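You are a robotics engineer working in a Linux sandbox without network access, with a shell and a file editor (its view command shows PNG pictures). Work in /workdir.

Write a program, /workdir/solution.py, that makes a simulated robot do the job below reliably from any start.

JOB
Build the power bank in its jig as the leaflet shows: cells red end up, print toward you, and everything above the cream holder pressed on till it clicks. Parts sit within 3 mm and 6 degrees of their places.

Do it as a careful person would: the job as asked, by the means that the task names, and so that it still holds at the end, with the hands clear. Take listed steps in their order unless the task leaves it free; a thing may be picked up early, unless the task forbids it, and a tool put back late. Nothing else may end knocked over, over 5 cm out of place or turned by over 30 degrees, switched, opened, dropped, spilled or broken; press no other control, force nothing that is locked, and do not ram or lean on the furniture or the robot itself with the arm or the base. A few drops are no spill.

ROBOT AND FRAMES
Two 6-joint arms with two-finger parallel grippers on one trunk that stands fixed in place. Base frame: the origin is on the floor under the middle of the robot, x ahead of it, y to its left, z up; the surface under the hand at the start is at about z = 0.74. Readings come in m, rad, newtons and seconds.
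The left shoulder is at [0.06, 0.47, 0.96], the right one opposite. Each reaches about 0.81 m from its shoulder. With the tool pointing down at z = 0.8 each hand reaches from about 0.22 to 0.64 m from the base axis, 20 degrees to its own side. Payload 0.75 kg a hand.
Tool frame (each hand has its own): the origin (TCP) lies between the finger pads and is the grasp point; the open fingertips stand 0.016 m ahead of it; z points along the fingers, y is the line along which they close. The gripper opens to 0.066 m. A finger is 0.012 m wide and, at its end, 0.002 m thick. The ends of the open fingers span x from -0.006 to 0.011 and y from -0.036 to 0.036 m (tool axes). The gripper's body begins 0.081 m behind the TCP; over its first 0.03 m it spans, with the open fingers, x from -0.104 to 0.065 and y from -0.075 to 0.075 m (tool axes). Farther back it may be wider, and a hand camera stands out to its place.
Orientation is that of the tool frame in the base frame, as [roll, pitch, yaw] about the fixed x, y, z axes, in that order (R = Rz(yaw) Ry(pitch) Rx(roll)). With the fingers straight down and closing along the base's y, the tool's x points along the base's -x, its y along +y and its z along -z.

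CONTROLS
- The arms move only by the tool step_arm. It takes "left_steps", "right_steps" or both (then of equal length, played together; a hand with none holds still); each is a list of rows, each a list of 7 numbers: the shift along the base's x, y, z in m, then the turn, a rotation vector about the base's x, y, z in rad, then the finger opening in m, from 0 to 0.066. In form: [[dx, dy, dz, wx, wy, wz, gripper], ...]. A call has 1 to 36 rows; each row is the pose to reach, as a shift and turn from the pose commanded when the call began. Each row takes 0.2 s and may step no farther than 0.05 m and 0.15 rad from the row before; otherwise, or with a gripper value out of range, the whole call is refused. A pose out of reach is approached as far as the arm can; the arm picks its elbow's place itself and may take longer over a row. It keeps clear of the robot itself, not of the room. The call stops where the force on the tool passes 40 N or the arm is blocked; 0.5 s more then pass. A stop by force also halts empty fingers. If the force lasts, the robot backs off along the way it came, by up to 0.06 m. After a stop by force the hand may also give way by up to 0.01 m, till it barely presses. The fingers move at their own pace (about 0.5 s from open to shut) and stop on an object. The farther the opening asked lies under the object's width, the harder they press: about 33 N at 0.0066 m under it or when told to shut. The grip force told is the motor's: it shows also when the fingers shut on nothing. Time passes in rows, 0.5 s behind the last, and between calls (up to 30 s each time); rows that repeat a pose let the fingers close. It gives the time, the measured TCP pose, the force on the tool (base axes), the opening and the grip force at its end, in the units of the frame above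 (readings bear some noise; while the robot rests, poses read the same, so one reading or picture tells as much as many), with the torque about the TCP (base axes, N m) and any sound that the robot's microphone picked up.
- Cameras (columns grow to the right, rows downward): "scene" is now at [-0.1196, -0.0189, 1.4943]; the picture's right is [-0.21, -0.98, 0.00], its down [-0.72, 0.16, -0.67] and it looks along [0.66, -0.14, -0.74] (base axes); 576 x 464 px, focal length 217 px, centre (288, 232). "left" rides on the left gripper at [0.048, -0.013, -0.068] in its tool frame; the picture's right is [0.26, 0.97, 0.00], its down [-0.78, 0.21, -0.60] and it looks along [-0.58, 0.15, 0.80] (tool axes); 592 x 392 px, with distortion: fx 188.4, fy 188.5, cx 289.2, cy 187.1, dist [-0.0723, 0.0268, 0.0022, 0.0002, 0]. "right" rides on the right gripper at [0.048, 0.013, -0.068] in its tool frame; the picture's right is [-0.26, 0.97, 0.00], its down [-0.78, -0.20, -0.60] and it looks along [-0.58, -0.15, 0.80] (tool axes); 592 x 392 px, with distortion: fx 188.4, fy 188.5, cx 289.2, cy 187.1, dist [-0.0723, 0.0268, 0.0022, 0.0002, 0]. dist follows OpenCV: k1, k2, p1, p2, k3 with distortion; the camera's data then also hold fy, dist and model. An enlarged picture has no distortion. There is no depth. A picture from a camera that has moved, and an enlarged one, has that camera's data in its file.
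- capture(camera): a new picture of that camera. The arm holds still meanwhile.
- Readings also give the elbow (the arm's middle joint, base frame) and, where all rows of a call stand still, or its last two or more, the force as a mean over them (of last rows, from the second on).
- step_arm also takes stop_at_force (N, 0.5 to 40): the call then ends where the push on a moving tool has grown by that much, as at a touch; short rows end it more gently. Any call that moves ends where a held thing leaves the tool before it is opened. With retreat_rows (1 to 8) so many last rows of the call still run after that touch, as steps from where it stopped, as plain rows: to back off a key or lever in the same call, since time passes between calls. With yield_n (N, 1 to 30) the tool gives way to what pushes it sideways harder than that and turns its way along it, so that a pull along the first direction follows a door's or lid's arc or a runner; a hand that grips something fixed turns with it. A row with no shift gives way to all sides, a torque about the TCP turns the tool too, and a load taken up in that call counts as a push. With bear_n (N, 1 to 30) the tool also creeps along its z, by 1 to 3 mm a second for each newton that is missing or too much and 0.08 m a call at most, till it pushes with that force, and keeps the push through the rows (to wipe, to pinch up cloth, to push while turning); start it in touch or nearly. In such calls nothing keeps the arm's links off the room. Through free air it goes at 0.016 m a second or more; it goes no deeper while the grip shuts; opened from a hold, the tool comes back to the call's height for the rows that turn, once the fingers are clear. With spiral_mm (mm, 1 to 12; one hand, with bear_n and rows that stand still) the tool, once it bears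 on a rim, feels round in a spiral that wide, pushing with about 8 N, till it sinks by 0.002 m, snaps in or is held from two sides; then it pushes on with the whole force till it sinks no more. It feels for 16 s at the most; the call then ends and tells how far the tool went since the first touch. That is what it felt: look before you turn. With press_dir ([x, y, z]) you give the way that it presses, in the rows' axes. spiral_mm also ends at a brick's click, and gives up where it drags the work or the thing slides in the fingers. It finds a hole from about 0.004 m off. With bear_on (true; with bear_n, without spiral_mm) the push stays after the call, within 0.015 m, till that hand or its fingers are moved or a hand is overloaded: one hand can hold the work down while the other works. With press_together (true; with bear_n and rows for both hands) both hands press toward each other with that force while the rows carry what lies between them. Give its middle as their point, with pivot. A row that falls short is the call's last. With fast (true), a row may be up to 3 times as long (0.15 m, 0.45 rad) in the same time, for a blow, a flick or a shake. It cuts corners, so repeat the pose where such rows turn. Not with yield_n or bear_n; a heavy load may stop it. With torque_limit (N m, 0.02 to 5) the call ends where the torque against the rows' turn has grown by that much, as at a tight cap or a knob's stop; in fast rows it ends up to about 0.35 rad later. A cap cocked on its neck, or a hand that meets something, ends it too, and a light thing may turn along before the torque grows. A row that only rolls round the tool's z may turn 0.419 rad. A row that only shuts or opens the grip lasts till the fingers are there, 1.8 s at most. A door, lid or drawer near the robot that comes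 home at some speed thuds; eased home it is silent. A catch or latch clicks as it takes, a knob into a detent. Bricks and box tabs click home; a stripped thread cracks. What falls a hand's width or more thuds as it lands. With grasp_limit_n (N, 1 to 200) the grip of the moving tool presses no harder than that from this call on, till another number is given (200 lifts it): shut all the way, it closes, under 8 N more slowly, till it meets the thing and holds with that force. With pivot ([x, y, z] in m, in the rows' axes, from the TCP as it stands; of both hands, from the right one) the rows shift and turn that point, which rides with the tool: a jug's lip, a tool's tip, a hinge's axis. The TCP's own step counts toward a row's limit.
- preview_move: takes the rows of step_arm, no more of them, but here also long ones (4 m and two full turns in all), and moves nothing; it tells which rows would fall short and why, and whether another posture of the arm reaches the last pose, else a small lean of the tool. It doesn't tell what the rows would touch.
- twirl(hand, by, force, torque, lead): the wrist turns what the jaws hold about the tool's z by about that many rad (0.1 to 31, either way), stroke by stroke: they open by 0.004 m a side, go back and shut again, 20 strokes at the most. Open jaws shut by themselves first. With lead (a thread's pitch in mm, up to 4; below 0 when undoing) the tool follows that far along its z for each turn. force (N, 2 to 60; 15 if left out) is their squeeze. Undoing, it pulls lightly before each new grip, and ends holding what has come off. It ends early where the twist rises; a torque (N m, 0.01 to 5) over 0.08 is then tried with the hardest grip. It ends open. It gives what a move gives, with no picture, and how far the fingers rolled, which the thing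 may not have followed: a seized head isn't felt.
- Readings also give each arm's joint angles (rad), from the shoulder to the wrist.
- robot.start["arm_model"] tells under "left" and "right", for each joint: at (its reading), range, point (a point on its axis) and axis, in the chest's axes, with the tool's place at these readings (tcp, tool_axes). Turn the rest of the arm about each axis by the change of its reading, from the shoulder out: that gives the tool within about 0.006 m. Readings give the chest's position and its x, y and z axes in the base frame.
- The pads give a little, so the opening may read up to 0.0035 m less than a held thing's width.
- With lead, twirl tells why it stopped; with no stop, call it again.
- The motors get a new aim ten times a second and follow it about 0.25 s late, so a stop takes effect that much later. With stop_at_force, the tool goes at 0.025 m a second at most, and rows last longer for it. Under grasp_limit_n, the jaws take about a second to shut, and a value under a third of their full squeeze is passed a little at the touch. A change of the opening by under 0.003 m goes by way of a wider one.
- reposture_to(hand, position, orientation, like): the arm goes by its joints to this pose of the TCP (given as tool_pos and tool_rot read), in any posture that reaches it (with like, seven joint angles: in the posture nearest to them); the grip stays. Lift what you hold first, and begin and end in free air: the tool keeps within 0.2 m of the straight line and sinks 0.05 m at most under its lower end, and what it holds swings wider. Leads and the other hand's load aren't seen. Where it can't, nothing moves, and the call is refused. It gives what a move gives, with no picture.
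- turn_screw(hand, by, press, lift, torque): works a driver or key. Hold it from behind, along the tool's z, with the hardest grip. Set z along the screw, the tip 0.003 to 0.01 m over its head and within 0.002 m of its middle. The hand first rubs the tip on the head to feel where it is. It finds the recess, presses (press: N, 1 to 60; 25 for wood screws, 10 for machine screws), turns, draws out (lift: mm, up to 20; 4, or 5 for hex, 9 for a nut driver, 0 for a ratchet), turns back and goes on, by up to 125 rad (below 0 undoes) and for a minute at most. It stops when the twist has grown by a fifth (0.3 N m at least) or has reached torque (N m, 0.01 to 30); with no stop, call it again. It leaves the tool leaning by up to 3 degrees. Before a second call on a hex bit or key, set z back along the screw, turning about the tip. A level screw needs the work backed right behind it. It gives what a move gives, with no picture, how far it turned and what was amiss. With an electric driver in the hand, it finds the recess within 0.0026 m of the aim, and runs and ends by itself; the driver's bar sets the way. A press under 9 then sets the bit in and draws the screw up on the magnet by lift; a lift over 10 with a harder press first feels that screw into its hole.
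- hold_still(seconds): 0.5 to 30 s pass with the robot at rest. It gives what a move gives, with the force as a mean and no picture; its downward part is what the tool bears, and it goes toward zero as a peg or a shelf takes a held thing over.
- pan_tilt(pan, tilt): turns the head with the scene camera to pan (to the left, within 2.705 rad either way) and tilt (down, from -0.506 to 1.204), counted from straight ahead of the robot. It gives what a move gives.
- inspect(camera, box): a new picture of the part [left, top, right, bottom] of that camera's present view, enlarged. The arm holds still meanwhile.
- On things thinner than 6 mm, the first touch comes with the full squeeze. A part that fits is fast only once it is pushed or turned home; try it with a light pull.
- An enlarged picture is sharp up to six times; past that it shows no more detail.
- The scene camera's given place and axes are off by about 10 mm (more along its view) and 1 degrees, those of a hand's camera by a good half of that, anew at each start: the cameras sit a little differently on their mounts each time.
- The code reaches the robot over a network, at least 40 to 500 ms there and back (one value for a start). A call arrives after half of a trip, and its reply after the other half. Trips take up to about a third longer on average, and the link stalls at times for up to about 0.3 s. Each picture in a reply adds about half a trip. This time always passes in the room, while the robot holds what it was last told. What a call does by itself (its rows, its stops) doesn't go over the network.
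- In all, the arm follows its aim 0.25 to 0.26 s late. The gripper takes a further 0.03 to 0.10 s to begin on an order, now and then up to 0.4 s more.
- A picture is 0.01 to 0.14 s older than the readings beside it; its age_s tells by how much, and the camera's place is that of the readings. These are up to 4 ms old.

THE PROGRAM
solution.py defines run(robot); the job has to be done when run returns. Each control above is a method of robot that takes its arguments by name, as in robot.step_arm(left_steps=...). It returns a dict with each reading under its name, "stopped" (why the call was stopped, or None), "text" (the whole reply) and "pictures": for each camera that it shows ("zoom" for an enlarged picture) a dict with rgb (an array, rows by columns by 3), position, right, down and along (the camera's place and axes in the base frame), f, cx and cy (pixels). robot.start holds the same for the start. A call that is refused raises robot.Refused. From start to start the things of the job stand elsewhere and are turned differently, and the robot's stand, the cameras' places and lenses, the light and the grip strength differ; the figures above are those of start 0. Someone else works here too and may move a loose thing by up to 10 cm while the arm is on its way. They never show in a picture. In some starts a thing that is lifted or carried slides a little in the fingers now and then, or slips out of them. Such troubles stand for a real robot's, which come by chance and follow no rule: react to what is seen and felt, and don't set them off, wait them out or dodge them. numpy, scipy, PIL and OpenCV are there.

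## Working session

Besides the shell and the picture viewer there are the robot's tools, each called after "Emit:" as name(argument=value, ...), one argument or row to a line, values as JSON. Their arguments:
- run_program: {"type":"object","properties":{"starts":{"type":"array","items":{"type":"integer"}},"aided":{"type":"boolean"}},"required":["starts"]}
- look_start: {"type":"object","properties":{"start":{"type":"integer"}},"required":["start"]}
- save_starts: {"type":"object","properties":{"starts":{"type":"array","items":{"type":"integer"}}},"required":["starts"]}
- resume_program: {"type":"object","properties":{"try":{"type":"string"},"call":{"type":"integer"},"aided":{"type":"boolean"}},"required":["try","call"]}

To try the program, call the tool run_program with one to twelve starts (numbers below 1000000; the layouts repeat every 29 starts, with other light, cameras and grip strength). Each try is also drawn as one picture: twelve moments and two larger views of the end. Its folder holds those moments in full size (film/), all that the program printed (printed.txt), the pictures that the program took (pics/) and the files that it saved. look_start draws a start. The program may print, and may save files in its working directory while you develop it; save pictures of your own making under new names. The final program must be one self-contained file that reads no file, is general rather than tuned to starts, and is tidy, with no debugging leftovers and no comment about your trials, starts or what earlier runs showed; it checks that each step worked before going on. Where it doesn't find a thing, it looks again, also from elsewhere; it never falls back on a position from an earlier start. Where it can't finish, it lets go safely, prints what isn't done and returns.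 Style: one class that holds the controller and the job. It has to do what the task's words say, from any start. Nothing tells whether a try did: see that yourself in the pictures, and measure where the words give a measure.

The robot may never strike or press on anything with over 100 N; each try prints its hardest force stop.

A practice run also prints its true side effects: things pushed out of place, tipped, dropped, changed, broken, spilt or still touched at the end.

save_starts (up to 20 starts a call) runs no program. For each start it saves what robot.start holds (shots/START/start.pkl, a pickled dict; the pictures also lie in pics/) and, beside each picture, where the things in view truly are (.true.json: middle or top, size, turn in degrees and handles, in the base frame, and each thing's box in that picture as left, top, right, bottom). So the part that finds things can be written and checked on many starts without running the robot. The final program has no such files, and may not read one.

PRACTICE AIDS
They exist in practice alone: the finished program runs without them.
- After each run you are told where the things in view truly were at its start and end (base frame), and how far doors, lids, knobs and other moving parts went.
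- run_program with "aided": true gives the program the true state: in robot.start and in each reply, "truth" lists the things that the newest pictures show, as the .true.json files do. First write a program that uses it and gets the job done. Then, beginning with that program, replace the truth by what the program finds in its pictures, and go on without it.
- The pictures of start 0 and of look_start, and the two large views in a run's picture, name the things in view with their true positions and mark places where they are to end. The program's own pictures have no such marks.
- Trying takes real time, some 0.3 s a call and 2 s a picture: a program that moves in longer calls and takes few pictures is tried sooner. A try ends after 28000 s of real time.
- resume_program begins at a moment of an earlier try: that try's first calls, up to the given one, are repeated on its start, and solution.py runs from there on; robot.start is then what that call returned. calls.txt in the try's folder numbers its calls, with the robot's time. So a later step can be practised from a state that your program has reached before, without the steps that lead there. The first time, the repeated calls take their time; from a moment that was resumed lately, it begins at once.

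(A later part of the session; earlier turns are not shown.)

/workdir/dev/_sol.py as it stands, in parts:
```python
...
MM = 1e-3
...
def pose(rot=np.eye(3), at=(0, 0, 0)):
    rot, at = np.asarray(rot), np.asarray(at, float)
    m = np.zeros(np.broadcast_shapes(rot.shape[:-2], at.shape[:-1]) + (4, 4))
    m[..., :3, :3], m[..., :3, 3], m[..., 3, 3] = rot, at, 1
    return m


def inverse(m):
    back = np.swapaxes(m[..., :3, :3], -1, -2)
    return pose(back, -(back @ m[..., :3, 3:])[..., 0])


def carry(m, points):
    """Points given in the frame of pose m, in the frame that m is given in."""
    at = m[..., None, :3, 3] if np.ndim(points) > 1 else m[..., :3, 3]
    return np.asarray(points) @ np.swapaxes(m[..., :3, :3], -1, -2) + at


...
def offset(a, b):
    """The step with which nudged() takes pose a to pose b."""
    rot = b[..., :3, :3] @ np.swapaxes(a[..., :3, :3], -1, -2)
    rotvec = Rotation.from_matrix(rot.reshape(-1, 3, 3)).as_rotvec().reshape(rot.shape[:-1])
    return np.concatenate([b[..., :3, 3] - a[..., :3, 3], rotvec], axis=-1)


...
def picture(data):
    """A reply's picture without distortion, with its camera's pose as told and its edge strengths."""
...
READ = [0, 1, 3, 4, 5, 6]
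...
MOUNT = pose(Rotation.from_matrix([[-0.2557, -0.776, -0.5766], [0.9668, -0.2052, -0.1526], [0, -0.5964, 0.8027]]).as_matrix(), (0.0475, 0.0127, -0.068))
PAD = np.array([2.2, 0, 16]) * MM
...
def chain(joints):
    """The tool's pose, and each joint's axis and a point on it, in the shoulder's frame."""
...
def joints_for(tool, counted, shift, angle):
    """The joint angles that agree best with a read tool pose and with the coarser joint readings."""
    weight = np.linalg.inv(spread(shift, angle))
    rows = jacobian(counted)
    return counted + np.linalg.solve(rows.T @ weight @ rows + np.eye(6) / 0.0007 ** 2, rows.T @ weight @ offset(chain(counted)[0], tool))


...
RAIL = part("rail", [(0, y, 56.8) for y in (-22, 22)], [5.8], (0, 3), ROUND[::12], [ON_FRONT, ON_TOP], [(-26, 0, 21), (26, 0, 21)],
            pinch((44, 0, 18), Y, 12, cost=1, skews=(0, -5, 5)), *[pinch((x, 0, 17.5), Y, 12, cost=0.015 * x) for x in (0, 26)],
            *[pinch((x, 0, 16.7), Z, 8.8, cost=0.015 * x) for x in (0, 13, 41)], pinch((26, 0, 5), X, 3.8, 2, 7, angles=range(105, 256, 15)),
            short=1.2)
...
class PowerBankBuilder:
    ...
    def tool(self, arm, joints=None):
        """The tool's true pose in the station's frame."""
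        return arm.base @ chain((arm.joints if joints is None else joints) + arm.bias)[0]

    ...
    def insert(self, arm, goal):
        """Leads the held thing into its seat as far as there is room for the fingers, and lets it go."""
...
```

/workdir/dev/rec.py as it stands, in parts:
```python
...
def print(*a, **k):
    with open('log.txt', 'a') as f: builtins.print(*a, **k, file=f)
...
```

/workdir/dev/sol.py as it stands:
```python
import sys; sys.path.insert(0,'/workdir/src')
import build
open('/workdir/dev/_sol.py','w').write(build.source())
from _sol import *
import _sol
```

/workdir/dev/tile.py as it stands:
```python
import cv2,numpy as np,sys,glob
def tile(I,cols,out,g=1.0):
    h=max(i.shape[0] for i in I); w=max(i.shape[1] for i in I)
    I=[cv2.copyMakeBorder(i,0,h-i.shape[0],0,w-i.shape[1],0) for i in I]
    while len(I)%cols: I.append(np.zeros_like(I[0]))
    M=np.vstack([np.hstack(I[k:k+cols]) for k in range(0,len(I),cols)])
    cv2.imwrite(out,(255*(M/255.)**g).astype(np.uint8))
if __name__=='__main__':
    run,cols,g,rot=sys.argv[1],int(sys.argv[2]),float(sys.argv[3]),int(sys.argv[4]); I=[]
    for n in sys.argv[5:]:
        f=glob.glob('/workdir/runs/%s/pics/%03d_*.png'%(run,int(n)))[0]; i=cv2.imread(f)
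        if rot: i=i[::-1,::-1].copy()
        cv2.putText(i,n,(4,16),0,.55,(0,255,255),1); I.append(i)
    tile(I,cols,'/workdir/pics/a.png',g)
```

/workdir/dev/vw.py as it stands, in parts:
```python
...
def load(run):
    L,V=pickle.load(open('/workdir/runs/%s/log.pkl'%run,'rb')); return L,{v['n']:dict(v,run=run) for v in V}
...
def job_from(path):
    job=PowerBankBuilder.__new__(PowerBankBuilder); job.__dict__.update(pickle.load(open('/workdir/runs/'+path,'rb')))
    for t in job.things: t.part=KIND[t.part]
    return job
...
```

```bash
cd /workdir/dev; cat ../src/d_arm.py; cat > /tmp/t.py <<'E'
import sys; sys.path.insert(0,'/workdir/dev')
from vw import *
run='041_start82'; L,V=load(run)
print([e for e in L if e['n']==802][0].keys())
for e in L:
    if e['n'] in (801,802,803): print({k:v for k,v in e.items() if k not in('truth','text','args','kw')})
E
./py /tmp/t.py | cut -c1-1500
```

```text
# ---------------------------------------------------------------- arms and hands
# Joint angles are kept as the right arm counts them; the left arm's readings are mirrored.

AXES = (Z, Y, Y, Z, Y, Z)
LINKS = np.array([(0, 0, 0), (0.05955, 0, 0.3), (0, 0, 0.3), (0, 0, 0), (0, 0, 0), (0, 0, 0.1997)])
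LOWEST = np.array([-3.054, -1.815, 0.197, -3.054, -1.833, -3.054])
HIGHEST = np.array([3.054, 1.222, 3.107, 3.054, 2.199, 3.054])
READ = [0, 1, 3, 4, 5, 6]
STIFFNESS = np.array([43, 265, 227, 10, 37, 10.4])
# How far a joint's aim must lead it, in rad: for the weight that it bears (per N m), and for friction.
SAG = np.array([0, 3.15, 2.3, 17, 12, 30]) * 1e-3
DRAG = np.array([3.5, 4, 8, 3.5, 2, 4]) * 1e-3
LOADED_DRAG = np.array([0, 1.25, 0, 0, 0, 0]) * 1e-3
WIDEST = 0.066
MOUNT = pose(Rotation.from_matrix([[-0.2557, -0.776, -0.5766], [0.9668, -0.2052, -0.1526], [0, -0.5964, 0.8027]]).as_matrix(), (0.0475, 0.0127, -0.068))
PAD = np.array([2.2, 0, 16]) * MM
TIP_EDGES = np.array([(-2.8, 0, 16), (7.1, 0, 16), (2.2, -2, 16), (2.2, 2, 16)]) * MM
# Sections of a finger (y counts outward from the gap) and of the hand behind it: z, x and y spans.
FINGER = (((16, (-2.8, 7.1), (0, 2)), (-40, (-22.6, 17.8), (5.7, 26.6))),
          ((-40, (-24, 24), (5.7, 29)), (-81, (-32, 33), (5.7, 40))))
PALM = (((-81, (-22, 33), (-75, 75)), (-110, (-22, 33), (-75, 75))),
        ((-85, (-104, -22), (-25, 25)), (-135, (-104, -22), (-25, 25))),
        ((-62, (40, 65), (-26, 26)), (-90, (33, 65), (-26, 26))),
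        ((-110, (-38, 38), (-40, 40)), (-230, (-35, 35), (-35, 35))))


def chain(joints):
    """The tool's pose, and each joint's axis and a point on it, in the shoulder's frame."""
    rot, at = np.broadcast_to(np.eye(3), joints.shape[:-1] + (3, 3)), np.zeros(joints.shape[:-1] + (3,))
    axes, points = [], []
    for angle, axis, link in zip(np.moveaxis(joints, -1, 0), AXES, LINKS):
        axes.append(rot @ axis)
        points.append(at)
        rot = rot @ turn(np.multiply.outer(angle, axis))
        at = at + rot @ link
    return pose(rot, at), np.stack(axes, -2), np.stack(points, -2)


def jacobian(joints, point=(0, 0, 0)):
    """How a point of the tool shifts and turns with each joint."""
    tool, axes, points = chain(joints)
    return np.vstack([np.cross(axes, carry(tool, point) - points).T, axes.T])


def weight_torques(joints):
    tool, axes, points = chain(joints)
    loads = ((2, 0.8, 0.7 * points[2]), (3, 0.75, 0.45 * points[2] + 0.55 * points[3]), (6, 0.7, carry(tool, [-0.012, 0, -0.11])))
    return sum(9.81 * mass * (np.cross(centre - points, -Z) * axes).sum(1) * (np.arange(6) < bearers) for bearers, mass, centre in loads)


def joint_solutions(tool):
    """Both wrist postures that give a tool pose in the shoulder's frame; NaN where it is too far."""
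    wrist = tool[..., :3, 3] - LINKS[5, 2] * tool[..., :3, 2]
    upper, fore, kink = np.linalg.norm(LINKS[1]), LINKS[2, 2], np.arctan2(LINKS[1, 0], LINKS[1, 2])
    cosine = (np.square(wrist).sum(-1) - upper ** 2 - fore ** 2) / (2 * upper * fore)
    bend = np.arccos(np.clip(cosine, -1, 1))
    swing = np.arctan2(wrist[..., 1], wrist[..., 0])
    lean = np.arctan2(np.hypot(wrist[..., 0], wrist[..., 1]), wrist[..., 2]) - np.arctan2(fore * np.sin(bend), upper + fore * np.cos(bend))
    rest = turn(np.multiply.outer(-lean - bend, Y)) @ turn(np.multiply.outer(-swing, Z)) @ tool[..., :3, :3]
    both = [np.stack([swing, lean - kink, bend + kink, np.arctan2(s * rest[..., 1, 2], s * rest[..., 0, 2]),
                      s * np.arccos(np.clip(rest[..., 2, 2], -1, 1)), np.arctan2(s * rest[..., 2, 1], -s * rest[..., 2, 0])], -1) for s in (1, -1)]
    return np.where((cosine < 1)[..., None, None], np.stack(both, -2), np.nan)


def leeway(joints):
    """How far a posture is from the joints' limits and from a straight elbow or wrist; 0.3 is well enough."""
    limits = np.minimum(joints - LOWEST, HIGHEST - joints).min(-1)
    return np.nan_to_num(np.minimum(np.minimum(4 * limits, joints[..., 2] - LOWEST[2]), 2 * np.abs(joints[..., 4]) - 0.1), nan=-1)


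def joints_for(tool, counted, shift, angle):
    """The joint angles that agree best with a read tool pose and with the coarser joint readings."""
    weight = np.linalg.inv(spread(shift, angle))
    rows = jacobian(counted)
    return counted + np.linalg.solve(rows.T @ weight @ rows + np.eye(6) / 0.0007 ** 2, rows.T @ weight @ offset(chain(counted)[0], tool))


def section_solid(sections, side=1, gap=0.0):
    return solid([(x, side * (y + gap), z) for z, xs, ys in sections for x in xs for y in ys], None, 0.5)


def fingers_shape(width):
    """The fingers at an opening, with the edges that the hand's own camera sees."""
    gap, pieces = width / MM / 2, []
    for side in (-1, 1):
        pieces += [section_solid(sections, side, gap) for sections in FINGER]
        back, front, outer = (np.array(ends) * [1, side, 1] + side * gap * Y for ends in (
            [(-2.8, -0.1, 16), (-19.1, 4.45, -30)], [(7.15, 0, 16), (15.75, 4.95, -30)], [(7, 1.95, 16), (16.15, 22.2, -30)]))
        inside, top = unit([0, -side, -0.1]), unit([1, 0, 0.3])
        pieces += [line(*back, inside, unit([-1, 0, 0.25])), line(*front, inside, top),
                   line(*outer, top, unit([0, side, 0.35])), line(back[0], front[0], inside, Z)]
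    return shape(pieces)


def skin(sections, first, last):
    """Points on a solid's front and sides, from first to last mm apart, each with the margin it needs."""
    near, far = (np.array([z, *xs, *ys], float) for z, xs, ys in sections)
    rows, along = [], 0.0
    while along < 1.001:
        z, x0, x1, y0, y1 = near + along * (far - near)
        step = first + along * (last - first)
        xs, ys = np.linspace(x0, x1, count(x1 - x0 + step, step)), np.linspace(y0, y1, count(y1 - y0 + step, step))
        rows += [(x, y, z, min(0.3 * (step - 2.5) + 0.035 * max(-z - 10, 0), 8.3)) for x in xs for y in ys if along == 0 or x in (x0, x1) or y in (y0, y1)]
        along += step / (near[0] - far[0])
    return np.array(rows) * MM


def fingertip_poses(points, way, tilt, roll):
    """Tool poses that lean by tilt toward a bearing, with the shut fingers' lowest edge at the points; and that edge."""
    rot = turn(np.outer(way, Z)) @ turn(np.outer(np.pi - tilt, Y)) @ turn(np.outer(roll, Z))
    tips = TIP_EDGES[(rot[:, 2] @ TIP_EDGES.T).argmin(1)]
    return pose(rot, points - (rot @ tips[..., None])[..., 0]), tips


PALM_SHAPE = shape([section_solid(sections) for sections in PALM])
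WRIST_SHAPE = shape(box(130, 130, (-280, -140), None)[-1:])
FOREARM_SHAPE = shape(box(80, 80, (-40, 330), None)[-1:])
FINGER_SKIN = np.vstack([skin(FINGER[0], 2.5, 10), skin(FINGER[1], 16, 20)])
PALM_SKIN = np.vstack([skin(sections, step, step) for sections, step in zip(PALM, (20, 20, 14, 30))])
SKIN = np.vstack([FINGER_SKIN, FINGER_SKIN * [1, -1, 1, 1], PALM_SKIN])
SWAY = np.repeat([0.5, -0.5, 0], [len(FINGER_SKIN), len(FINGER_SKIN), len(PALM_SKIN)])


def hand_gaps(tools, widths, solids):
    """How far hands at these poses and openings stay from the solids."""
    local = SKIN[:, :3] + np.multiply.outer(np.multiply.outer(widths, SWAY), Y)
    return (distances(carry(tools, local), solids) - SKIN[:, 3]).min(-1)
dict_keys(['stopped', 'text', 'time_s', 'left_tool_pos', 'left_tool_rot', 'left_force', 'left_torque', 'left_gripper_width', 'left_grip_force', 'left_joint angles', 'left_elbow', 'right_tool_pos', 'right_tool_rot', 'right_force', 'right_torque', 'right_gripper_width', 'right_grip_force', 'right_joint angles', 'right_elbow', "right joints allow a turn about the tool's z of", 'chest position', 'chest axes', 'head pan, tilt', 'truth', 'call', 'kw', 'n'])
{'stopped': None, 'time_s': 1102.8, 'left_tool_pos': [0.6129, 0.03, 0.8625], 'left_tool_rot': [-2.845, -1.211, -1.587], 'left_force': [2.1, -1.3, -0.4], 'left_torque': [0.04, 0.03, -0.01], 'left_gripper_width': 0.0116, 'left_grip_force': 0.2, 'left_joint angles': [0.482, 1.051, 0.0, 0.96, 1.539, 0.733, 1.178], 'left_elbow': [0.3158, 0.338, 1.0577], 'right_tool_pos': [0.6416, -0.1178, 0.8314], 'right_tool_rot': [2.857, -0.478, 1.728], 'right_force': [9.0, 2.4, 7.9], 'right_torque': [-0.02, 0.27, 0.14], 'right_gripper_width': 0.0108, 'right_grip_force': 32.9, 'right_joint angles': [0.443, 1.161, 0.0, 0.49, 0.4, 1.094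, 1.813], 'right_elbow': [0.3288, -0.3408, 1.0247], "right joints allow a turn about the tool's z of": [1.222, -4.887], 'chest position': [-0.0002, 0.0, 0.96], 'chest axes': [[1.0, 0.0, 0.0003], [0.0, 1.0, 0.0001], [-0.0003, -0.0001, 1.0]], 'head pan, tilt': [-0.087, 0.918], 'call': 'step_arm', 'n': 801}
{'stopped': None, 'time_s': 1104.1, 'left_tool_pos': [0.6129, 0.03, 0.8626], 'left_tool_rot': [-2.845, -1.211, -1.587], 'left_force': [0.9, -1.0, -0.5], 'left_torque': [0.05, 0.01, 0.0], 'left_gripper_width': 0.0116, 'left_grip_force': 0.0, 'left_joint angles': [0.482, 1.051, 0.0, 0.96, 1.539, 0.733, 1.176], 'left_elbow': [0.3158, 0.338, 1.0577], 'right_tool_pos': [0.6437, -0.1169, 0.8452], 'right_tool_rot': [2.861, -0.475, 1.732], 'right_force': [4.3, 0.8, 1.4], 'right_torque': [0.0, 0.02, 0.1], 'right_gripper_width': 0.0109, 'right_grip_force': 33.0, 'right_joint angles': [0.443, 1.194, 0.0, 0.375, 0.384, 1.173, 1.843], 'right_elbow': [0.3323, -0.3417, 1.0157], "right joints allow a turn about the tool's z of": [1.222, -4.887], 'chest position': [0.0, 0.0, 0.96], 'chest axes': [[1.0, 0.0, 0.0], [0.0, 1.0, 0.0], [0.0, 0.0, 1.0]], 'head pan, tilt': [-0.087, 0.918], 'call': 'step_arm', 'n': 802}
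{'stopped': None, '1.88 times; it has an f, cx and cy of its own': '', 'call': 'inspect', 'n': 803}
```

```bash
cd /workdir/dev; cat > /tmp/t.py <<'E'
import sys; sys.path.insert(0,'/workdir/dev')
from vw import *
run='041_start82'; L,V=load(run); print(RAIL.middle, RAIL.size)
for n in sorted(V):
    if 730<n<810:
        job=job_from('%s/state_%04d.pkl'%(run,n)); arm=job.arms[0]
        if arm.held: print(n,V[n]['arm'],(arm.held.pose[:3,3]*1e3).round(1),((job.tool(arm)@inverse(arm.grasp))[:3,3]*1e3).round(1),(carry(arm.grasp,PAD)*1e3).round(1),(carry(job.tool(arm),PAD)*1e3).round(1))
E
./py /tmp/t.py; sed -n 1,42p rec.py;  sed -n '/^def fit/,/^def locate/p' ../src/c_vision.py
```

```text
[0.   0.   0.01] [0.1  0.01 0.02]
735 right [ -77.2 -298.3   71. ] [ -79.4 -298.5   68.9] [43.8  0.2 15.8] [ -62.8 -255.2   73.1]
741 right [-0.1 19.9 71.9] [ 0.1 19.9 68.2] [43.8 -0.4 13.8] [43.9 16.9 81.9]
747 right [ 0.8 23.4 67.4] [ 0.9 23.  64. ] [43.5 -0.7 12. ] [44.4 19.7 75.7]
768 right [-0.6 22.1 71.4] [-0.5 22.  68. ] [43.4 -0.9 10.9] [42.8 19.3 78.7]
769 left [ 0.2 22.2 68.9] [ 0.2 22.2 68.9] [43.3 -1.1  9.4] [43.4 19.4 78.9]
788 right [ 0.7 23.3 71.2] [ 0.8 23.  67.9] [43.4 -0.8 11.1] [44.2 20.  78.7]
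789 left [ 0.3 22.1 68.1] [ 0.3 22.1 68.1] [43.4 -1.  10. ] [43.5 19.3 78.5]
803 right [-2.1 24.8 76.5] [-1.5 24.2 71.4] [43.8 -0.6 12.7] [42.3 21.  83.6]
804 left [-0.5 24.8 73.6] [-0.5 24.8 73.6] [43.5 -1.  10.2] [42.8 21.6 84. ]
# ---- development recorder (never part of the final file)
import pickle, time, traceback, os, copy
np.set_printoptions(linewidth=220, suppress=True, precision=3)
import builtins
LOG = []
def print(*a, **k):
    with open('log.txt', 'a') as f: builtins.print(*a, **k, file=f)
def tell(*a):
    print(*a); builtins.print(*a)
KIND = {p.name: p for p in PARTS}
class Recorder:
    def __init__(s, robot):
        s.r = robot; s.start = robot.start; s.Refused = robot.Refused; s.log = []; s.n = 0; s.npic = 0; s.job = None; s.t0 = time.time(); s.views = []
    def __getattr__(s, name):
        def f(**kw):
            try: r = getattr(s.r, name)(**kw)
            except s.Refused as e:
                s.log.append(dict(call=name, kw=kw, n=s.n, refused=str(e))); print('REFUSED', name, str(e)[:40 if name == 'reposture_to' else 200]); raise
            s.n += 1
            e = {k: v for k, v in r.items() if k != 'pictures'}; e.update(call=name, kw=kw, n=s.n); s.log.append(e); s.last = r
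            for k in r:
                if 'sound' in k or 'heard' in k: print('  SOUND', s.n, k, r[k])
            if r.get('stopped'): print('  STOPPED', s.n, r['stopped'])
            return r
        return f
def save_view(job, pic, arm):
    n = job.robot.n
    cv2.imwrite('v%04d.png' % n, pic.rgb[..., ::-1])
    job.robot.views.append(dict(n=n, f=pic.f, centre=pic.centre, pose=pic.pose.copy(), blockers=pic.blockers, arm=arm.name if arm else None,
        tools={a.name: job.tool(a) for a in job.arms}, openings={a.name: a.opening for a in job.arms}))
    pic.n = n
def checkpoint(job, name=None):
    state = {k: v for k, v in job.__dict__.items() if k not in ('robot', 'lenses', 'setbacks')}
    for t in job.things: t.part = t.part.name
    pickle.dump(state, open('state_%04d.pkl' % job.robot.n, 'wb'))
    for t in job.things: t.part = KIND[t.part]
    if name != 'quiet': print('checkpoint', job.robot.n, name or '', 'real %.0f s' % (time.time() - job.robot.t0))
def restore(job, path):
    job.__dict__.update(pickle.load(open(path, 'rb'))); job.robot.n = int(path[-8:-4])
    for t in job.things: t.part = KIND[t.part]
    job.note(job.robot.start)
class Dev(PowerBankBuilder):
def fit(body, start, pic, cover, slack=3 * MM, anchor=None):
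    """Refines a shape's pose until its edges lie on those of the picture.

    cover is the covariance of the anchor pose (the start, if none is given); slack is how far off
    the start may be. The result holds the pose as it seems, and what follows for the true pose."""
    anchor = start if anchor is None else anchor
    m, prior = start, np.linalg.inv(cover + illusion(body, anchor, pic))
    for reach in (slack, slack / 2, min(slack / 4, 0.6 * MM)):
        seen = outline(body, m, pic)
        if len(seen.index) < 6:
            return Record(pose=anchor, seems=anchor, match=0.0, cover=cover, seen=0)
        pixels = max(reach * pic.f / np.median(seen.depth), 1.6)
        candidates = edge_candidates(pic, seen, int(min(1.5 * pixels + 2, 45)))
        for narrow in (1.0, 0.7, 0.5, 0.4):
            points = carry(m, seen.local)
            now, depth = project(pic, points)
            moved = ((now - seen.pixels) * seen.normals).sum(1)
            width = max(narrow * pixels, 0.8)
            found, sure = nearest_edges(*candidates, moved, width)
            miss = found - moved
            slant = ((now - pic.centre) / pic.f * seen.normals).sum(1)
            pull = np.c_[seen.normals, -slant] @ pic.pose[:3, :3].T * (pic.f / depth)[:, None]
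            rows = np.c_[pull, np.cross(points - m[:3, 3], pull)]
            noise = 0.5 ** 2 + (0.12 * MM * pic.f / depth) ** 2
            weight = sure * np.where(seen.rim, 1, 0.5) / (1 + (miss / width) ** 2) ** 2 / noise / max(1, len(miss) / 60)
            information = prior + rows.T @ (rows * weight[:, None])
            m = nudged(m, np.linalg.solve(information, prior @ offset(m, anchor) + rows.T @ (weight * miss)))
    share = cover @ prior
    return Record(pose=nudged(anchor, share @ offset(anchor, m)), seems=m, seen=len(miss),
                  match=float(np.mean(np.minimum(2 * sure, 1) * np.exp(-0.125 * miss ** 2 / noise))),
                  cover=cover - share @ cover + share @ np.linalg.inv(information) @ share.T)


def edge_maps(pic, shrink):
    """Edge sureness in eight directions, at 1 / shrink of the picture's size."""
    if not pic.maps:
        angles = np.arange(8, dtype=np.float32) * np.float32(np.pi / 8)
        pic.maps[1] = [edge_strength(pic, pic.tensor, np.cos(a), np.sin(a))[1] for a in angles]
    if shrink not in pic.maps:
        kernel = np.ones((shrink | 1, shrink | 1), np.uint8)
        maps = np.array([cv2.blur(cv2.dilate(m, kernel), kernel.shape)[::shrink, ::shrink] for m in pic.maps[1]])
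        pic.maps[shrink] = np.pad(maps, ((0, 0), (1, 1), (1, 1)), constant_values=0.2)
    return pic.maps[shrink]


def search(body, start, pic, cover, tries=1500):
    """Poses, best first, whose edges match the picture; cover is the covariance of the start's error."""
    seen = outline(body, start, pic)
    if len(seen.index) < 6:
        return [start]
    every = slice(None, None, max(1, len(seen.index) // 110))
    points, normals = seen.points[every], seen.normals[every]
    way = np.round(np.arctan2(normals[:, 1], normals[:, 0]) * 8 / np.pi).astype(int) % 8
    values, vectors = np.linalg.eigh(cover)
    root = vectors * np.sqrt(np.maximum(values, 0))
    random = np.random.default_rng(0)
    arms = ((points - start[:3, 3]) @ pic.pose[:3, :3]).astype(np.float32)
    origin = (start[:3, 3] - pic.pose[:3, 3]) @ pic.pose[:3, :3]

    def pixels_after(draws):
        steps = (draws @ root.T).reshape(-1, 2, 3) @ pic.pose[:3, :3]
        local = turn(steps[:, 1]).astype(np.float32) @ arms.T + (origin + steps[:, 0]).astype(np.float32)[..., None]
        return local[:, :2] / np.maximum(local[:, 2:], 1e-3) * np.float32(pic.f) + pic.centre.astype(np.float32)[:, None]

    blur = np.sqrt(np.median(np.square(pixels_after(np.eye(6)) - seen.pixels[every].T).sum((0, 1))))
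    best, scale = np.zeros((1, 6)), 1.2
    for _ in range(4):
        shrink = int(min((2, 3, 5, 8), key=lambda s: abs(s - blur * scale / 4)))
        draws = np.vstack([best, best[random.integers(len(best), size=tries)] + scale * random.normal(size=(tries, 6))])
        maps = edge_maps(pic, shrink)
        col, row = np.moveaxis((pixels_after(draws) / shrink + 1.5).astype(np.int32), 1, 0)
        score = maps[way, np.clip(row, 0, maps.shape[1] - 1), np.clip(col, 0, maps.shape[2] - 1)].mean(1)
        best = draws[np.argsort(0.003 * np.square(draws).sum(1) - score)[:25]]
        if blur * scale < 4:
            break
        scale, tries = 0.4 * scale, max(tries // 2, 400)
    spots, kept = pixels_after(best), []
    for i in range(len(best)):
        if all(np.abs(spots[i] - spots[k]).mean() > 2.5 for k in kept):
            kept.append(i)
    return [nudged(start, root @ best[i]) for i in kept[:3]]


def locate(body, start, pic, cover, tries=1500):
```

```bash
cd /workdir/dev; cat > /tmp/t.py <<'E'
import sys; sys.path.insert(0,'/workdir/dev')
from vw import *
import json,glob
np.set_printoptions(precision=4)
run='041_start82'; L,V=load(run); E={e['n']:e for e in L if 'refused' not in e}
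for n in (735,741,747,803):
    job=job_from('%s/state_%04d.pkl'%(run,n)); arm=job.arms[0]; r=E[n-1]
    rot=Rotation.from_euler('xyz',r['right_tool_rot']).as_matrix(); counted=np.array(r['right_joint angles'])[READ]
    T=pose(rot,r['right_tool_pos']-arm.shoulder); j=joints_for(T,counted,.08*MM,.002)
    print(n,'counted',counted,'\n  reply',j,'\n  pic  ',arm.joints,'\n  misfit counted',offset(chain(counted)[0],T)*1e3,'\n  reply-pic',offset(chain(j)[0],chain(arm.joints)[0])*1e3, 'bias',arm.bias, 'aim-j',arm.aim-j)
    print(E[n]['text'][:300])
E
./py /tmp/t.py; ls ../runs/041_start82/pics | sed -n 1,5p
```

```text
735 counted [ 0.621  0.932  1.297  1.267  1.29  -0.138] 
  reply [ 0.6217  0.9314  1.2964  1.2674  1.2898 -0.138 ] 
  pic   [ 0.6256  0.9372  1.2918  1.2702  1.2838 -0.1373] 
  misfit counted [-0.0906  0.4652  0.508   1.4685 -1.7144 -0.8527] 
  reply-pic [-0.2558  2.1013 -2.1011 -1.0384 -0.6999 -2.6698] bias [ 0.0004 -0.0015 -0.0044  0.0022 -0.0223  0.0182] aim-j [ 0.0052 -0.0123 -0.012   0.0072  0.005   0.0004]
1.89 times; it has an f, cx and cy of its own
741 counted [0.449 1.138 0.489 0.38  1.126 1.838] 
  reply [0.4485 1.1378 0.4889 0.38   1.126  1.8381] 
  pic   [0.4485 1.1433 0.4892 0.3799 1.1226 1.8381] 
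  misfit counted [ 0.226  -0.2621  0.16    0.041   1.0545 -0.3272] 
  reply-pic [-0.0256 -0.1431 -3.5618 -1.281   2.3349 -1.3178] bias [ 0.0004 -0.0015 -0.0044  0.0022 -0.0223  0.0182] aim-j [-0.0049 -0.0155 -0.0022  0.0071 -0.0091 -0.0035]
1.89 times; it has an f, cx and cy of its own
747 counted [0.442 1.148 0.497 0.396 1.098 1.82 ] 
  reply [0.4417 1.1483 0.4973 0.396  1.0983 1.8201] 
  pic   [0.4419 1.1531 0.4981 0.396  1.0959 1.8203] 
  misfit counted [-0.047  -0.2274 -0.3228 -0.0219  1.3571 -0.581 ] 
  reply-pic [-0.3276 -0.0821 -3.3624 -1.4506  3.1433 -0.8855] bias [ 0.0004 -0.0015 -0.0044  0.0022 -0.0223  0.0182] aim-j [ 0.0046 -0.0003 -0.0631 -0.0037  0.0287  0.0149]
1.88 times; it has an f, cx and cy of its own
803 counted [0.443 1.194 0.375 0.384 1.173 1.843] 
  reply [0.4428 1.1939 0.3747 0.3839 1.1727 1.843 ] 
  pic   [0.4428 1.2001 0.3766 0.3834 1.1706 1.8433] 
  misfit counted [ 0.2312 -0.0687  0.2102 -0.672   0.5544  0.1225] 
  reply-pic [-0.5269 -0.4428 -4.811  -3.0517  5.4948 -1.0684] bias [ 0.0004 -0.0015 -0.0044  0.0022 -0.0223  0.0182] aim-j [ 0.0071 -0.0219  0.0015 -0.0011 -0.0036  0.0041]
1.88 times; it has an f, cx and cy of its own
000_left.json
000_left.png
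000_right.json
000_right.png
000_scene.json
```

```bash
cd /workdir/dev; ls ../runs/041_start82/pics | wc -l; ls ../runs/041_start82/pics | sed -n 300,310p; cat > /tmp/t.py <<'E'
import sys; sys.path.insert(0,'/workdir/dev')
from vw import *
import json,glob
np.set_printoptions(precision=2)
for f in sorted(glob.glob('/workdir/shots/*/start.pkl'))[:12]:
    s=pickle.load(open(f,'rb')); p=picture(s['pictures']['right']).pose
    T=pose(Rotation.from_euler('xyz',s['right_tool_rot']).as_matrix(),s['right_tool_pos'])
    print(f.split('/')[-2],offset(MOUNT,inverse(T)@p)*1e3)
for run in sorted(glob.glob('/workdir/runs/041_*')):
    run=run.split('/')[-1]; L,V=load(run); E={e['n']:e for e in L if 'refused' not in e}; out=[]
    for n in sorted(V)[::3]:
        if V[n]['arm']=='right' and 'right_tool_pos' in E.get(n-1,{}) and os.path.exists('/workdir/runs/%s/state_%04d.pkl'%(run,n)):
            job=job_from('%s/state_%04d.pkl'%(run,n)); arm=job.arms[0]; r=E[n-1]
            T=pose(Rotation.from_euler('xyz',r['right_tool_rot']).as_matrix(),r['right_tool_pos']-arm.shoulder)
            d=offset(T,chain(arm.joints)[0]); out.append(np.r_[d[:3]@T[:3,:3],d[:3]]*1e3)
    out=np.array(out); print(run,len(out),'tool axes mean',out.mean(0)[:3],'sd',out.std(0)[:3],'base mean',out.mean(0)[3:],'sd',out.std(0)[3:])
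E
sed -i '1a import os' /tmp/t.py; ./py /tmp/t.py
```

```text
660
1654_zoom.png
1656_zoom.json
1656_zoom.png
1659_zoom.json
1659_zoom.png
1661_zoom.json
1661_zoom.png
1669_zoom.json
1669_zoom.png
1672_zoom.json
1672_zoom.png
0 [ 0.27  0.3   0.17  0.73 -2.52  0.19]
1 [ 0.49 -0.41  0.25 -1.69 -1.34 -0.74]
10 [-0.04  0.18 -0.01 -0.08 -0.05  0.78]
11 [ 0.27 -0.23  0.33 -0.26 -0.31  0.59]
12 [ 0.08 -0.43 -0.07 -1.42 -1.23  0.55]
13 [ 0.36 -0.52  0.11  0.34 -0.69 -1.62]
14 [ 0.4  -0.35 -0.04  1.15  0.31  1.12]
15 [-0.06 -0.37  0.11 -0.34  0.19  1.45]
16 [ 0.07 -0.29 -0.17  0.29 -0.05 -1.67]
17 [-0.36 -0.06  0.3   1.04  0.13  0.49]
18 [-0.31 -0.28  0.32  0.37  0.79  1.28]
2 [ 0.29 -0.64  0.23  1.13 -1.12  0.3 ]
041_start112 116 tool axes mean [ 0.03 -0.14  0.08] sd [0.27 0.23 0.22] base mean [-0.18 -0.05 -0.09] sd [0.22 0.24 0.21]
041_start119 58 tool axes mean [-0.07 -0.04  0.12] sd [0.32 0.32 0.21] base mean [0.32 0.16 0.03] sd [0.22 0.22 0.22]
041_start167 50 tool axes mean [-0.19 -0.16 -0.04] sd [0.51 0.53 0.32] base mean [ 0.09 -0.48 -0.08] sd [0.4  0.3  0.47]
041_start30 54 tool axes mean [-0.01 -0.2  -0.01] sd [0.38 0.35 0.19] base mean [-0.1  -0.37 -0.12] sd [0.23 0.24 0.27]
041_start31 49 tool axes mean [-0.09 -0.12  0.1 ] sd [0.5  0.35 0.32] base mean [-0.34  0.05 -0.15] sd [0.37 0.28 0.39]
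041_start33 97 tool axes mean [-0.15 -0.03  0.13] sd [0.37 0.38 0.23] base mean [ 0.29 -0.16 -0.12] sd [0.31 0.25 0.3 ]
041_start56 28 tool axes mean [ 0.11 -0.13  0.1 ] sd [0.7  0.42 0.35] base mean [ 0.1  -0.4  -0.15] sd [0.51 0.53 0.3 ]
041_start58 55 tool axes mean [ 0.02 -0.12  0.08] sd [0.32 0.38 0.2 ] base mean [ 0.3  -0.04 -0.03] sd [0.27 0.3  0.23]
041_start79 51 tool axes mean [-0.15 -0.14  0.07] sd [0.53 0.3  0.28] base mean [ 0.13 -0.05 -0.04] sd [0.33 0.28 0.54]
041_start82 51 tool axes mean [-1.66 -0.77  2.58] sd [0.36 0.32 0.31] base mean [ 0.15  0.56 -2.49] sd [1.24 0.98 1.13]
041_start86 62 tool axes mean [-0.07 -0.07  0.18] sd [0.26 0.27 0.17] base mean [ 0.31  0.07 -0.07] sd [0.19 0.16 0.21]
041_start96 26 tool axes mean [ 0.02 -0.17  0.04] sd [0.19 0.21 0.19] base mean [-0.12 -0.16 -0.14] sd [0.18 0.18 0.17]
```

Emit:
save_starts(
  starts=[82,24,53,111,140,169,198,227,256,285,300,301,302,303,304,305,306,307,308,309],
)

```text
shots/82: start.pkl, pics/000_scene.true.json, pics/000_right.true.json, pics/000_left.true.json
shots/24: start.pkl, pics/000_scene.true.json, pics/000_right.true.json, pics/000_left.true.json
shots/53: start.pkl, pics/000_scene.true.json, pics/000_right.true.json, pics/000_left.true.json
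shots/111: start.pkl, pics/000_scene.true.json, pics/000_right.true.json, pics/000_left.true.json
shots/140: start.pkl, pics/000_scene.true.json, pics/000_right.true.json, pics/000_left.true.json
shots/169: start.pkl, pics/000_scene.true.json, pics/000_right.true.json, pics/000_left.true.json
shots/198: start.pkl, pics/000_scene.true.json, pics/000_right.true.json, pics/000_left.true.json
shots/227: start.pkl, pics/000_scene.true.json, pics/000_right.true.json, pics/000_left.true.json
shots/256: start.pkl, pics/000_scene.true.json, pics/000_right.true.json, pics/000_left.true.json
shots/285: start.pkl, pics/000_scene.true.json, pics/000_right.true.json, pics/000_left.true.json
shots/300: start.pkl, pics/000_scene.true.json, pics/000_right.true.json, pics/000_left.true.json
shots/301: start.pkl, pics/000_scene.true.json, pics/000_right.true.json, pics/000_left.true.json
shots/302: start.pkl, pics/000_scene.true.json, pics/000_right.true.json, pics/000_left.true.json
shots/303: start.pkl, pics/000_scene.true.json, pics/000_right.true.json, pics/000_left.true.json
shots/304: start.pkl, pics/000_scene.true.json, pics/000_right.true.json, pics/000_left.true.json
shots/305: start.pkl, pics/000_scene.true.json, pics/000_right.true.json, pics/000_left.true.json
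shots/306: start.pkl, pics/000_scene.true.json, pics/000_right.true.json, pics/000_left.true.json
shots/307: start.pkl, pics/000_scene.true.json, pics/000_right.true.json, pics/000_left.true.json
shots/308: start.pkl, pics/000_scene.true.json, pics/000_right.true.json, pics/000_left.true.json
shots/309: start.pkl, pics/000_scene.true.json, pics/000_right.true.json, pics/000_left.true.json
```

```bash
cd /workdir/dev; cat > /tmp/t.py <<'E'
import sys; sys.path.insert(0,'/workdir/dev')
from vw import *
import json,glob
np.set_printoptions(precision=1)
for k in sorted(int(f.split('/')[-2]) for f in glob.glob('/workdir/shots/*/start.pkl')):
    s=pickle.load(open('/workdir/shots/%d/start.pkl'%k,'rb')); o=[]
    for name,side in (('right',1),('left',-1)):
        p=picture(s['pictures'][name]).pose; mirror = np.diag([1, side, 1, 1]) @ MOUNT @ np.diag([side, 1, 1, 1])
        T=pose(Rotation.from_euler('xyz',s[name+'_tool_rot']).as_matrix(),s[name+'_tool_pos'])
        o.append(offset(mirror,inverse(T)@p)*1e3)
    print(k,*o,[round(s['pictures'][n]['f'],1) for n in ('right','left','scene')], s['chest position'])
E
./py /tmp/t.py
```

```text
0 [ 0.3  0.3  0.2  0.7 -2.5  0.2] [ 1.   0.2 -0.5  0.6 -0.7 -0.5] [188.4, 188.4, 217.2] [0.0001, 0.0001, 0.96]
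1 [ 0.5 -0.4  0.3 -1.7 -1.3 -0.7] [ 0.6 -0.7 -0.6 -0.8 -0.7 -0.9] [188.4, 188.4, 249.0] [-0.0001, -0.0001, 0.9601]
2 [ 0.3 -0.6  0.2  1.1 -1.1  0.3] [-0.3 -0.5 -0.4  0.  -2.1  1.2] [188.4, 188.4, 277.8] [0.0001, -0.0001, 0.9601]
3 [-0.1  0.4 -0.2  0.3 -0.7  0.8] [ 0.6  0.6 -0.7  0.4 -1.   1.1] [188.4, 188.4, 276.0] [0.0, 0.0, 0.9601]
4 [ 0.1 -0.6  0.2 -0.5 -2.3  0.4] [-0.6 -0.3 -0.6  0.4 -1.3  0.6] [188.4, 188.4, 257.6] [0.0001, 0.0, 0.9601]
5 [ 0.3 -0.   0.2 -0.5 -0.2 -0. ] [ 0.3 -0.5 -0.2  0.6  0.4 -0.5] [188.4, 188.4, 293.9] [-0.0, 0.0, 0.9601]
6 [ 0.1 -0.4  0.1 -1.3 -0.5  0.6] [-0.  -0.2 -0.3 -1.6  0.4  0.2] [188.4, 188.4, 236.1] [-0.0001, 0.0001, 0.9598]
7 [ 0.2 -0.3  0.2  1.  -1.6  1.2] [ 0.5 -0.4 -0.4  0.8 -0.1  0.6] [188.4, 188.4, 264.5] [0.0001, 0.0, 0.9602]
8 [-0.6  0.2  0.4 -1.7  0.1  1.1] [ 0.   0.7 -0.3 -1.   1.1  0.6] [188.4, 188.4, 287.6] [-0.0002, 0.0001, 0.96]
9 [ 0.   0.3  0.4  0.4 -0.5  1.2] [ 0.4  0.9 -0.7 -1.2  0.2  0.6] [188.4, 188.4, 274.3] [0.0, 0.0, 0.9601]
10 [-0.   0.2 -0.  -0.1 -0.1  0.8] [ 1.1  0.7 -0.2  1.3 -1.4  0.7] [188.4, 188.4, 227.4] [-0.0, 0.0, 0.96]
11 [ 0.3 -0.2  0.3 -0.3 -0.3  0.6] [-0.4 -0.6 -0.6 -0.5 -0.1  0.4] [188.4, 188.4, 251.0] [-0.0, 0.0, 0.96]
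12 [ 0.1 -0.4 -0.1 -1.4 -1.2  0.6] [-0.8 -0.6 -0.7 -2.4 -0.8 -1. ] [188.4, 188.4, 240.9] [0.0001, 0.0001, 0.9599]
13 [ 0.4 -0.5  0.1  0.3 -0.7 -1.6] [ 0.6 -0.8 -0.5 -0.7 -1.2 -0.9] [188.4, 188.4, 291.5] [-0.0001, -0.0001, 0.9599]
14 [ 0.4 -0.4 -0.   1.1  0.3  1.1] [-0.5 -0.5 -0.5  2.   0.6  1.2] [188.4, 188.4, 272.9] [-0.0, 0.0001, 0.9599]
15 [-0.1 -0.4  0.1 -0.3  0.2  1.5] [-0.4 -0.8 -0.7 -0.1  0.9  0.6] [188.4, 188.4, 272.1] [-0.0, -0.0001, 0.96]
16 [ 0.1 -0.3 -0.2  0.3 -0.1 -1.7] [-0.8 -0.2 -0.5 -1.7 -0.2 -0.7] [188.4, 188.4, 239.0] [0.0002, 0.0, 0.9601]
17 [-0.4 -0.1  0.3  1.   0.1  0.5] [-0.   0.6 -0.4  2.  -0.8 -0.7] [188.4, 188.4, 232.9] [0.0001, -0.0001, 0.9599]
18 [-0.3 -0.3  0.3  0.4  0.8  1.3] [-0.5  0.2 -0.3 -0.1  1.7  0.5] [188.4, 188.4, 278.5] [-0.0, -0.0001, 0.9602]
24 [-0.4 -0.7  0.3 -1.5 -0.1 -0.1] [-0.7 -0.3 -0.8 -0.2 -0.3 -0.6] [188.4, 188.4, 241.9] [-0.0002, -0.0, 0.96]
53 [ 0.3 -0.   0.3  0.2 -1.9  1.4] [ 0.7 -0.4 -0.7 -1.5 -1.9  0.2] [188.4, 188.4, 245.6] [0.0001, 0.0001, 0.96]
82 [-1.9 -0.3  2.9  0.1  1.4  0.8] [ 0.6  0.4 -0.6 -1.   3.2  0.3] [188.4, 188.4, 288.4] [0.0, 0.0, 0.96]
111 [ 0.6 -0.2  0.4 -2.9  1.1 -1.1] [ 0.4 -0.4 -0.5 -1.9  0.4  0.2] [188.4, 188.4, 268.2] [-0.0001, -0.0, 0.9598]
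140 [-0.3  0.   0.2  0.8  0.7 -0.6] [ 0.7  0.5 -0.5  1.   0.7 -1.8] [188.4, 188.4, 244.6] [-0.0001, -0.0, 0.96]
169 [ 0.4  0.   0.2  0.5 -2.6  2.9] [ 0.5 -0.5 -0.6  1.3 -1.9  1.4] [188.4, 188.4, 272.5] [0.0, 0.0001, 0.9601]
198 [ 0.1 -0.3  0.2  0.6 -0.2  1.1] [-0.5 -0.4 -0.7  1.4  0.4 -0.7] [188.4, 188.4, 267.0] [0.0002, -0.0002, 0.9599]
227 [ 0.2 -0.9  0.1 -0.7  0.3 -0.2] [ 0.  -0.4 -0.4  0.7  0.4 -0.2] [188.4, 188.4, 215.8] [-0.0001, -0.0001, 0.9602]
256 [ 0.2 -0.5  0.1  0.5 -0.7 -0.4] [-3.5  0.6  4.6 -0.  -0.9 -1. ] [188.4, 188.4, 255.2] [0.0001, -0.0001, 0.9599]
285 [ 0.2  0.1 -0.  -1.3 -1.4 -0. ] [ 0.7  0.4 -0.6  0.6 -1.5  0.1] [188.4, 188.4, 214.7] [0.0, -0.0001, 0.9599]
300 [ 0.2 -0.1  0.3 -1.3  0.2  0.7] [ 0.4 -0.3 -0.6 -1.5 -0.4  0. ] [188.4, 188.4, 231.7] [0.0001, 0.0, 0.9599]
301 [ 0.3 -0.3  0.1  1.7 -1.9 -0.7] [-0.4 -0.8 -0.8  3.  -2.3 -1.5] [188.4, 188.4, 261.5] [0.0001, 0.0, 0.96]
302 [ 0.2 -0.5  0.2  1.  -1.  -0.5] [-0.6  0.  -0.6  1.4 -0.6 -0.3] [188.4, 188.4, 260.6] [-0.0, 0.0001, 0.9601]
303 [ 1.  -0.2  1.1  1.5 -0.7  0.8] [ 0.  -0.7 -0.8  1.1 -0.1 -0.5] [188.4, 188.4, 267.3] [0.0001, -0.0001, 0.96]
304 [ 0.3 -0.3  0.4 -0.1 -0.4  1.2] [ 0.3 -0.6 -0.7 -1.   1.  -0.1] [188.4, 188.4, 240.2] [0.0002, -0.0001, 0.96]
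305 [-0.1  0.2  0.3 -0.1 -1.3 -0.2] [ 0.2  0.9 -0.5 -0.6 -0.8 -1.5] [188.4, 188.4, 260.4] [0.0001, 0.0002, 0.9601]
306 [-0.1  0.4  0.2 -0.3 -0.9  0.9] [ 0.2  0.5 -0.6  1.5  1.2 -1.1] [188.4, 188.4, 269.1] [0.0001, 0.0, 0.9599]
307 [ 0.3 -0.2  0.2  1.8 -1.   0.3] [ 0.7  0.1 -0.5  0.6 -0.2 -0.5] [188.4, 188.4, 290.6] [0.0001, -0.0002, 0.9602]
308 [ 0.  -0.   0.1 -2.  -0.1  0.1] [ 0.3  0.3 -0.3 -1.6 -0.5  0.2] [188.4, 188.4, 223.4] [-0.0003, -0.0001, 0.96]
309 [ 0.2  0.3  0.3 -2.  -0.2 -1.4] [ 1.1  0.1 -0.9 -1.6  0.3 -2.1] [188.4, 188.4, 241.2] [0.0001, -0.0001, 0.9601]
```

```bash
cd /workdir/dev; cat > /tmp/t.py <<'E'
import sys,os; sys.path.insert(0,'/workdir/dev')
from vw import *
import json,glob
np.set_printoptions(precision=2)
for run in sorted(glob.glob('/workdir/runs/041_*'))[:12]:
  run=run.split('/')[-1]; L,V=load(run); E={e['n']:e for e in L if 'refused' not in e}
  for k,name in enumerate(('right','left')):
    A=[];b=[];ns=[];rot=[]
    for n in sorted(V):
        if V[n]['arm']==name and name+'_tool_pos' in E.get(n-1,{}) and os.path.exists('/workdir/runs/%s/state_%04d.pkl'%(run,n)):
            job=job_from('%s/state_%04d.pkl'%(run,n)); arm=job.arms[k]; r=E[n-1]
            T=pose(Rotation.from_euler('xyz',r[name+'_tool_rot']).as_matrix(),r[name+'_tool_pos']-arm.shoulder)
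            T=chain(joints_for(T,np.array(r[name+'_joint angles'])[READ]*arm.signs,.08*MM,.002))[0]
            d=offset(T,chain(arm.joints)[0]); A.append(np.c_[np.eye(3),T[:3,:3]]); b.append(d[:3]*1e3); ns.append(n); rot.append(d[3:]*1e3)
    A=np.array(A);b=np.array(b); p=np.linalg.lstsq(A.reshape(-1,6),b.ravel(),rcond=None)[0]; res=np.linalg.norm(b-A@p,axis=1)
    print(run,name,len(b),p,'raw %.2f'%np.median(np.linalg.norm(b,axis=1)),'res 50/90/99/max',np.percentile(res,[50,90,99,100]),'rot',np.mean(rot,0),np.std(rot,0))
E
./py /tmp/t.py
```

```text
041_start112 right 342 [-0.19 -0.08  0.06 -0.03 -0.11  0.18] raw 0.39 res 50/90/99/max [0.28 0.54 1.2  2.04] rot [-0.74  0.25  0.36] [0.55 0.63 0.54]
041_start112 left 183 [-0.23 -0.56  0.53  0.02  0.13  0.1 ] raw 0.80 res 50/90/99/max [0.3  0.6  1.24 2.42] rot [-1.45 -0.23  0.14] [0.58 0.78 0.7 ]
041_start119 right 175 [ 0.31  0.13 -0.01 -0.09 -0.08  0.03] raw 0.46 res 50/90/99/max [0.29 0.56 1.8  3.27] rot [ 0.91 -0.5  -0.53] [0.67 0.85 0.67]
041_start119 left 69 [ 0.34  0.54  0.5  -0.04  0.11  0.06] raw 0.82 res 50/90/99/max [0.28 0.5  1.04 1.95] rot [ 0.06 -0.61  0.97] [0.6  0.86 0.54]
041_start167 right 151 [ 0.12 -0.54  0.09 -0.06 -0.13  0.19] raw 0.69 res 50/90/99/max [0.43 0.99 1.99 2.24] rot [-0.47  0.54 -1.67] [1.02 1.06 0.89]
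041_start167 left 63 [ 0.57 -0.69  0.78 -0.06 -0.01  0.  ] raw 1.23 res 50/90/99/max [0.41 0.77 1.33 1.46] rot [-2.   -2.34 -0.73] [1.   1.45 1.19]
041_start30 right 163 [-0.12 -0.39 -0.01 -0.01 -0.11  0.17] raw 0.50 res 50/90/99/max [0.26 0.51 1.19 1.76] rot [-0.68  0.72 -0.57] [0.59 0.66 0.71]
041_start30 left 66 [ 0.32 -0.77  0.75 -0.02  0.14  0.09] raw 1.11 res 50/90/99/max [0.26 0.49 0.59 0.61] rot [-1.98 -1.5  -0.55] [0.65 0.7  0.57]
041_start31 right 147 [-0.28  0.05 -0.04 -0.06 -0.16  0.14] raw 0.48 res 50/90/99/max [0.31 0.8  1.72 1.83] rot [-0.07  0.86 -0.08] [0.9  1.13 0.65]
041_start31 left 57 [-0.35 -0.41  0.32  0.28  0.02  0.31] raw 0.74 res 50/90/99/max [0.35 0.66 0.92 1.06] rot [-0.59  0.63 -0.41] [0.77 1.02 0.72]
041_start33 right 290 [ 0.33 -0.18  0.07 -0.03 -0.1   0.21] raw 0.52 res 50/90/99/max [0.35 0.74 1.48 3.14] rot [-0.02 -0.57 -0.76] [0.83 1.17 0.68]
041_start33 left 181 [ 0.64  0.24  0.66 -0.07  0.07  0.13] raw 0.99 res 50/90/99/max [0.34 0.63 1.5  3.  ] rot [-0.67 -1.81  0.96] [0.72 1.   0.63]
041_start56 right 86 [-0.04 -0.38 -0.06 -0.02 -0.16  0.23] raw 0.52 res 50/90/99/max [0.41 1.06 2.34 3.1 ] rot [-0.54  0.87 -0.43] [1.43 1.17 0.9 ]
041_start56 left 189 [ 0.5  -0.43  0.6  -0.06  0.16  0.07] raw 0.98 res 50/90/99/max [0.39 0.84 1.39 1.72] rot [-2.   -0.96  0.72] [0.97 1.13 1.13]
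041_start58 right 164 [ 0.28 -0.09  0.01 -0.05 -0.12  0.11] raw 0.44 res 50/90/99/max [0.32 0.69 1.52 1.65] rot [ 0.37 -0.19 -0.66] [1.02 0.93 0.92]
041_start58 left 87 [ 0.63  0.31  0.53 -0.03  0.08  0.03] raw 1.02 res 50/90/99/max [0.37 0.83 1.34 1.44] rot [-0.57 -1.21  0.96] [0.82 1.01 0.91]
041_start79 right 149 [ 0.08 -0.09  0.04 -0.09 -0.17  0.16] raw 0.37 res 50/90/99/max [0.33 0.65 1.18 3.64] rot [ 0.34  0.38 -0.52] [0.8  1.14 0.79]
041_start79 left 68 [ 0.56 -0.07  0.37 -0.05  0.11  0.07] raw 0.87 res 50/90/99/max [0.37 1.02 2.49 2.88] rot [-0.77 -0.85  0.85] [1.4  1.37 0.69]
041_start82 right 161 [-0.34  0.11 -0.18 -1.79 -0.65  2.49] raw 3.28 res 50/90/99/max [0.33 0.68 1.21 1.57] rot [-0.68  0.76 -0.59] [3.05 3.49 1.14]
041_start82 left 72 [-0.49  0.08  0.44 -0.01  0.16  0.07] raw 0.66 res 50/90/99/max [0.3  0.47 0.71 0.78] rot [-0.04  0.63  0.08] [0.66 0.69 0.57]
041_start86 right 188 [ 0.31  0.1  -0.1  -0.03 -0.11 -0.  ] raw 0.43 res 50/90/99/max [0.27 0.53 1.03 1.58] rot [ 0.75 -0.32 -0.7 ] [0.74 0.69 0.56]
041_start86 left 62 [0.33 0.53 0.61 0.03 0.07 0.1 ] raw 0.88 res 50/90/99/max [0.27 0.46 0.81 0.94] rot [ 0.01 -0.87  0.8 ] [0.6  0.5  0.51]
041_start96 right 79 [-0.17 -0.2  -0.08 -0.01 -0.07  0.14] raw 0.36 res 50/90/99/max [0.27 0.44 0.78 0.94] rot [-0.58  0.6  -0.22] [0.59 0.5  0.38]
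041_start96 left 197 [-0.04 -0.57  0.58 -0.06  0.12  0.15] raw 0.84 res 50/90/99/max [0.28 0.45 0.73 1.19] rot [-1.49 -0.63 -0.27] [0.59 0.69 0.58]
```

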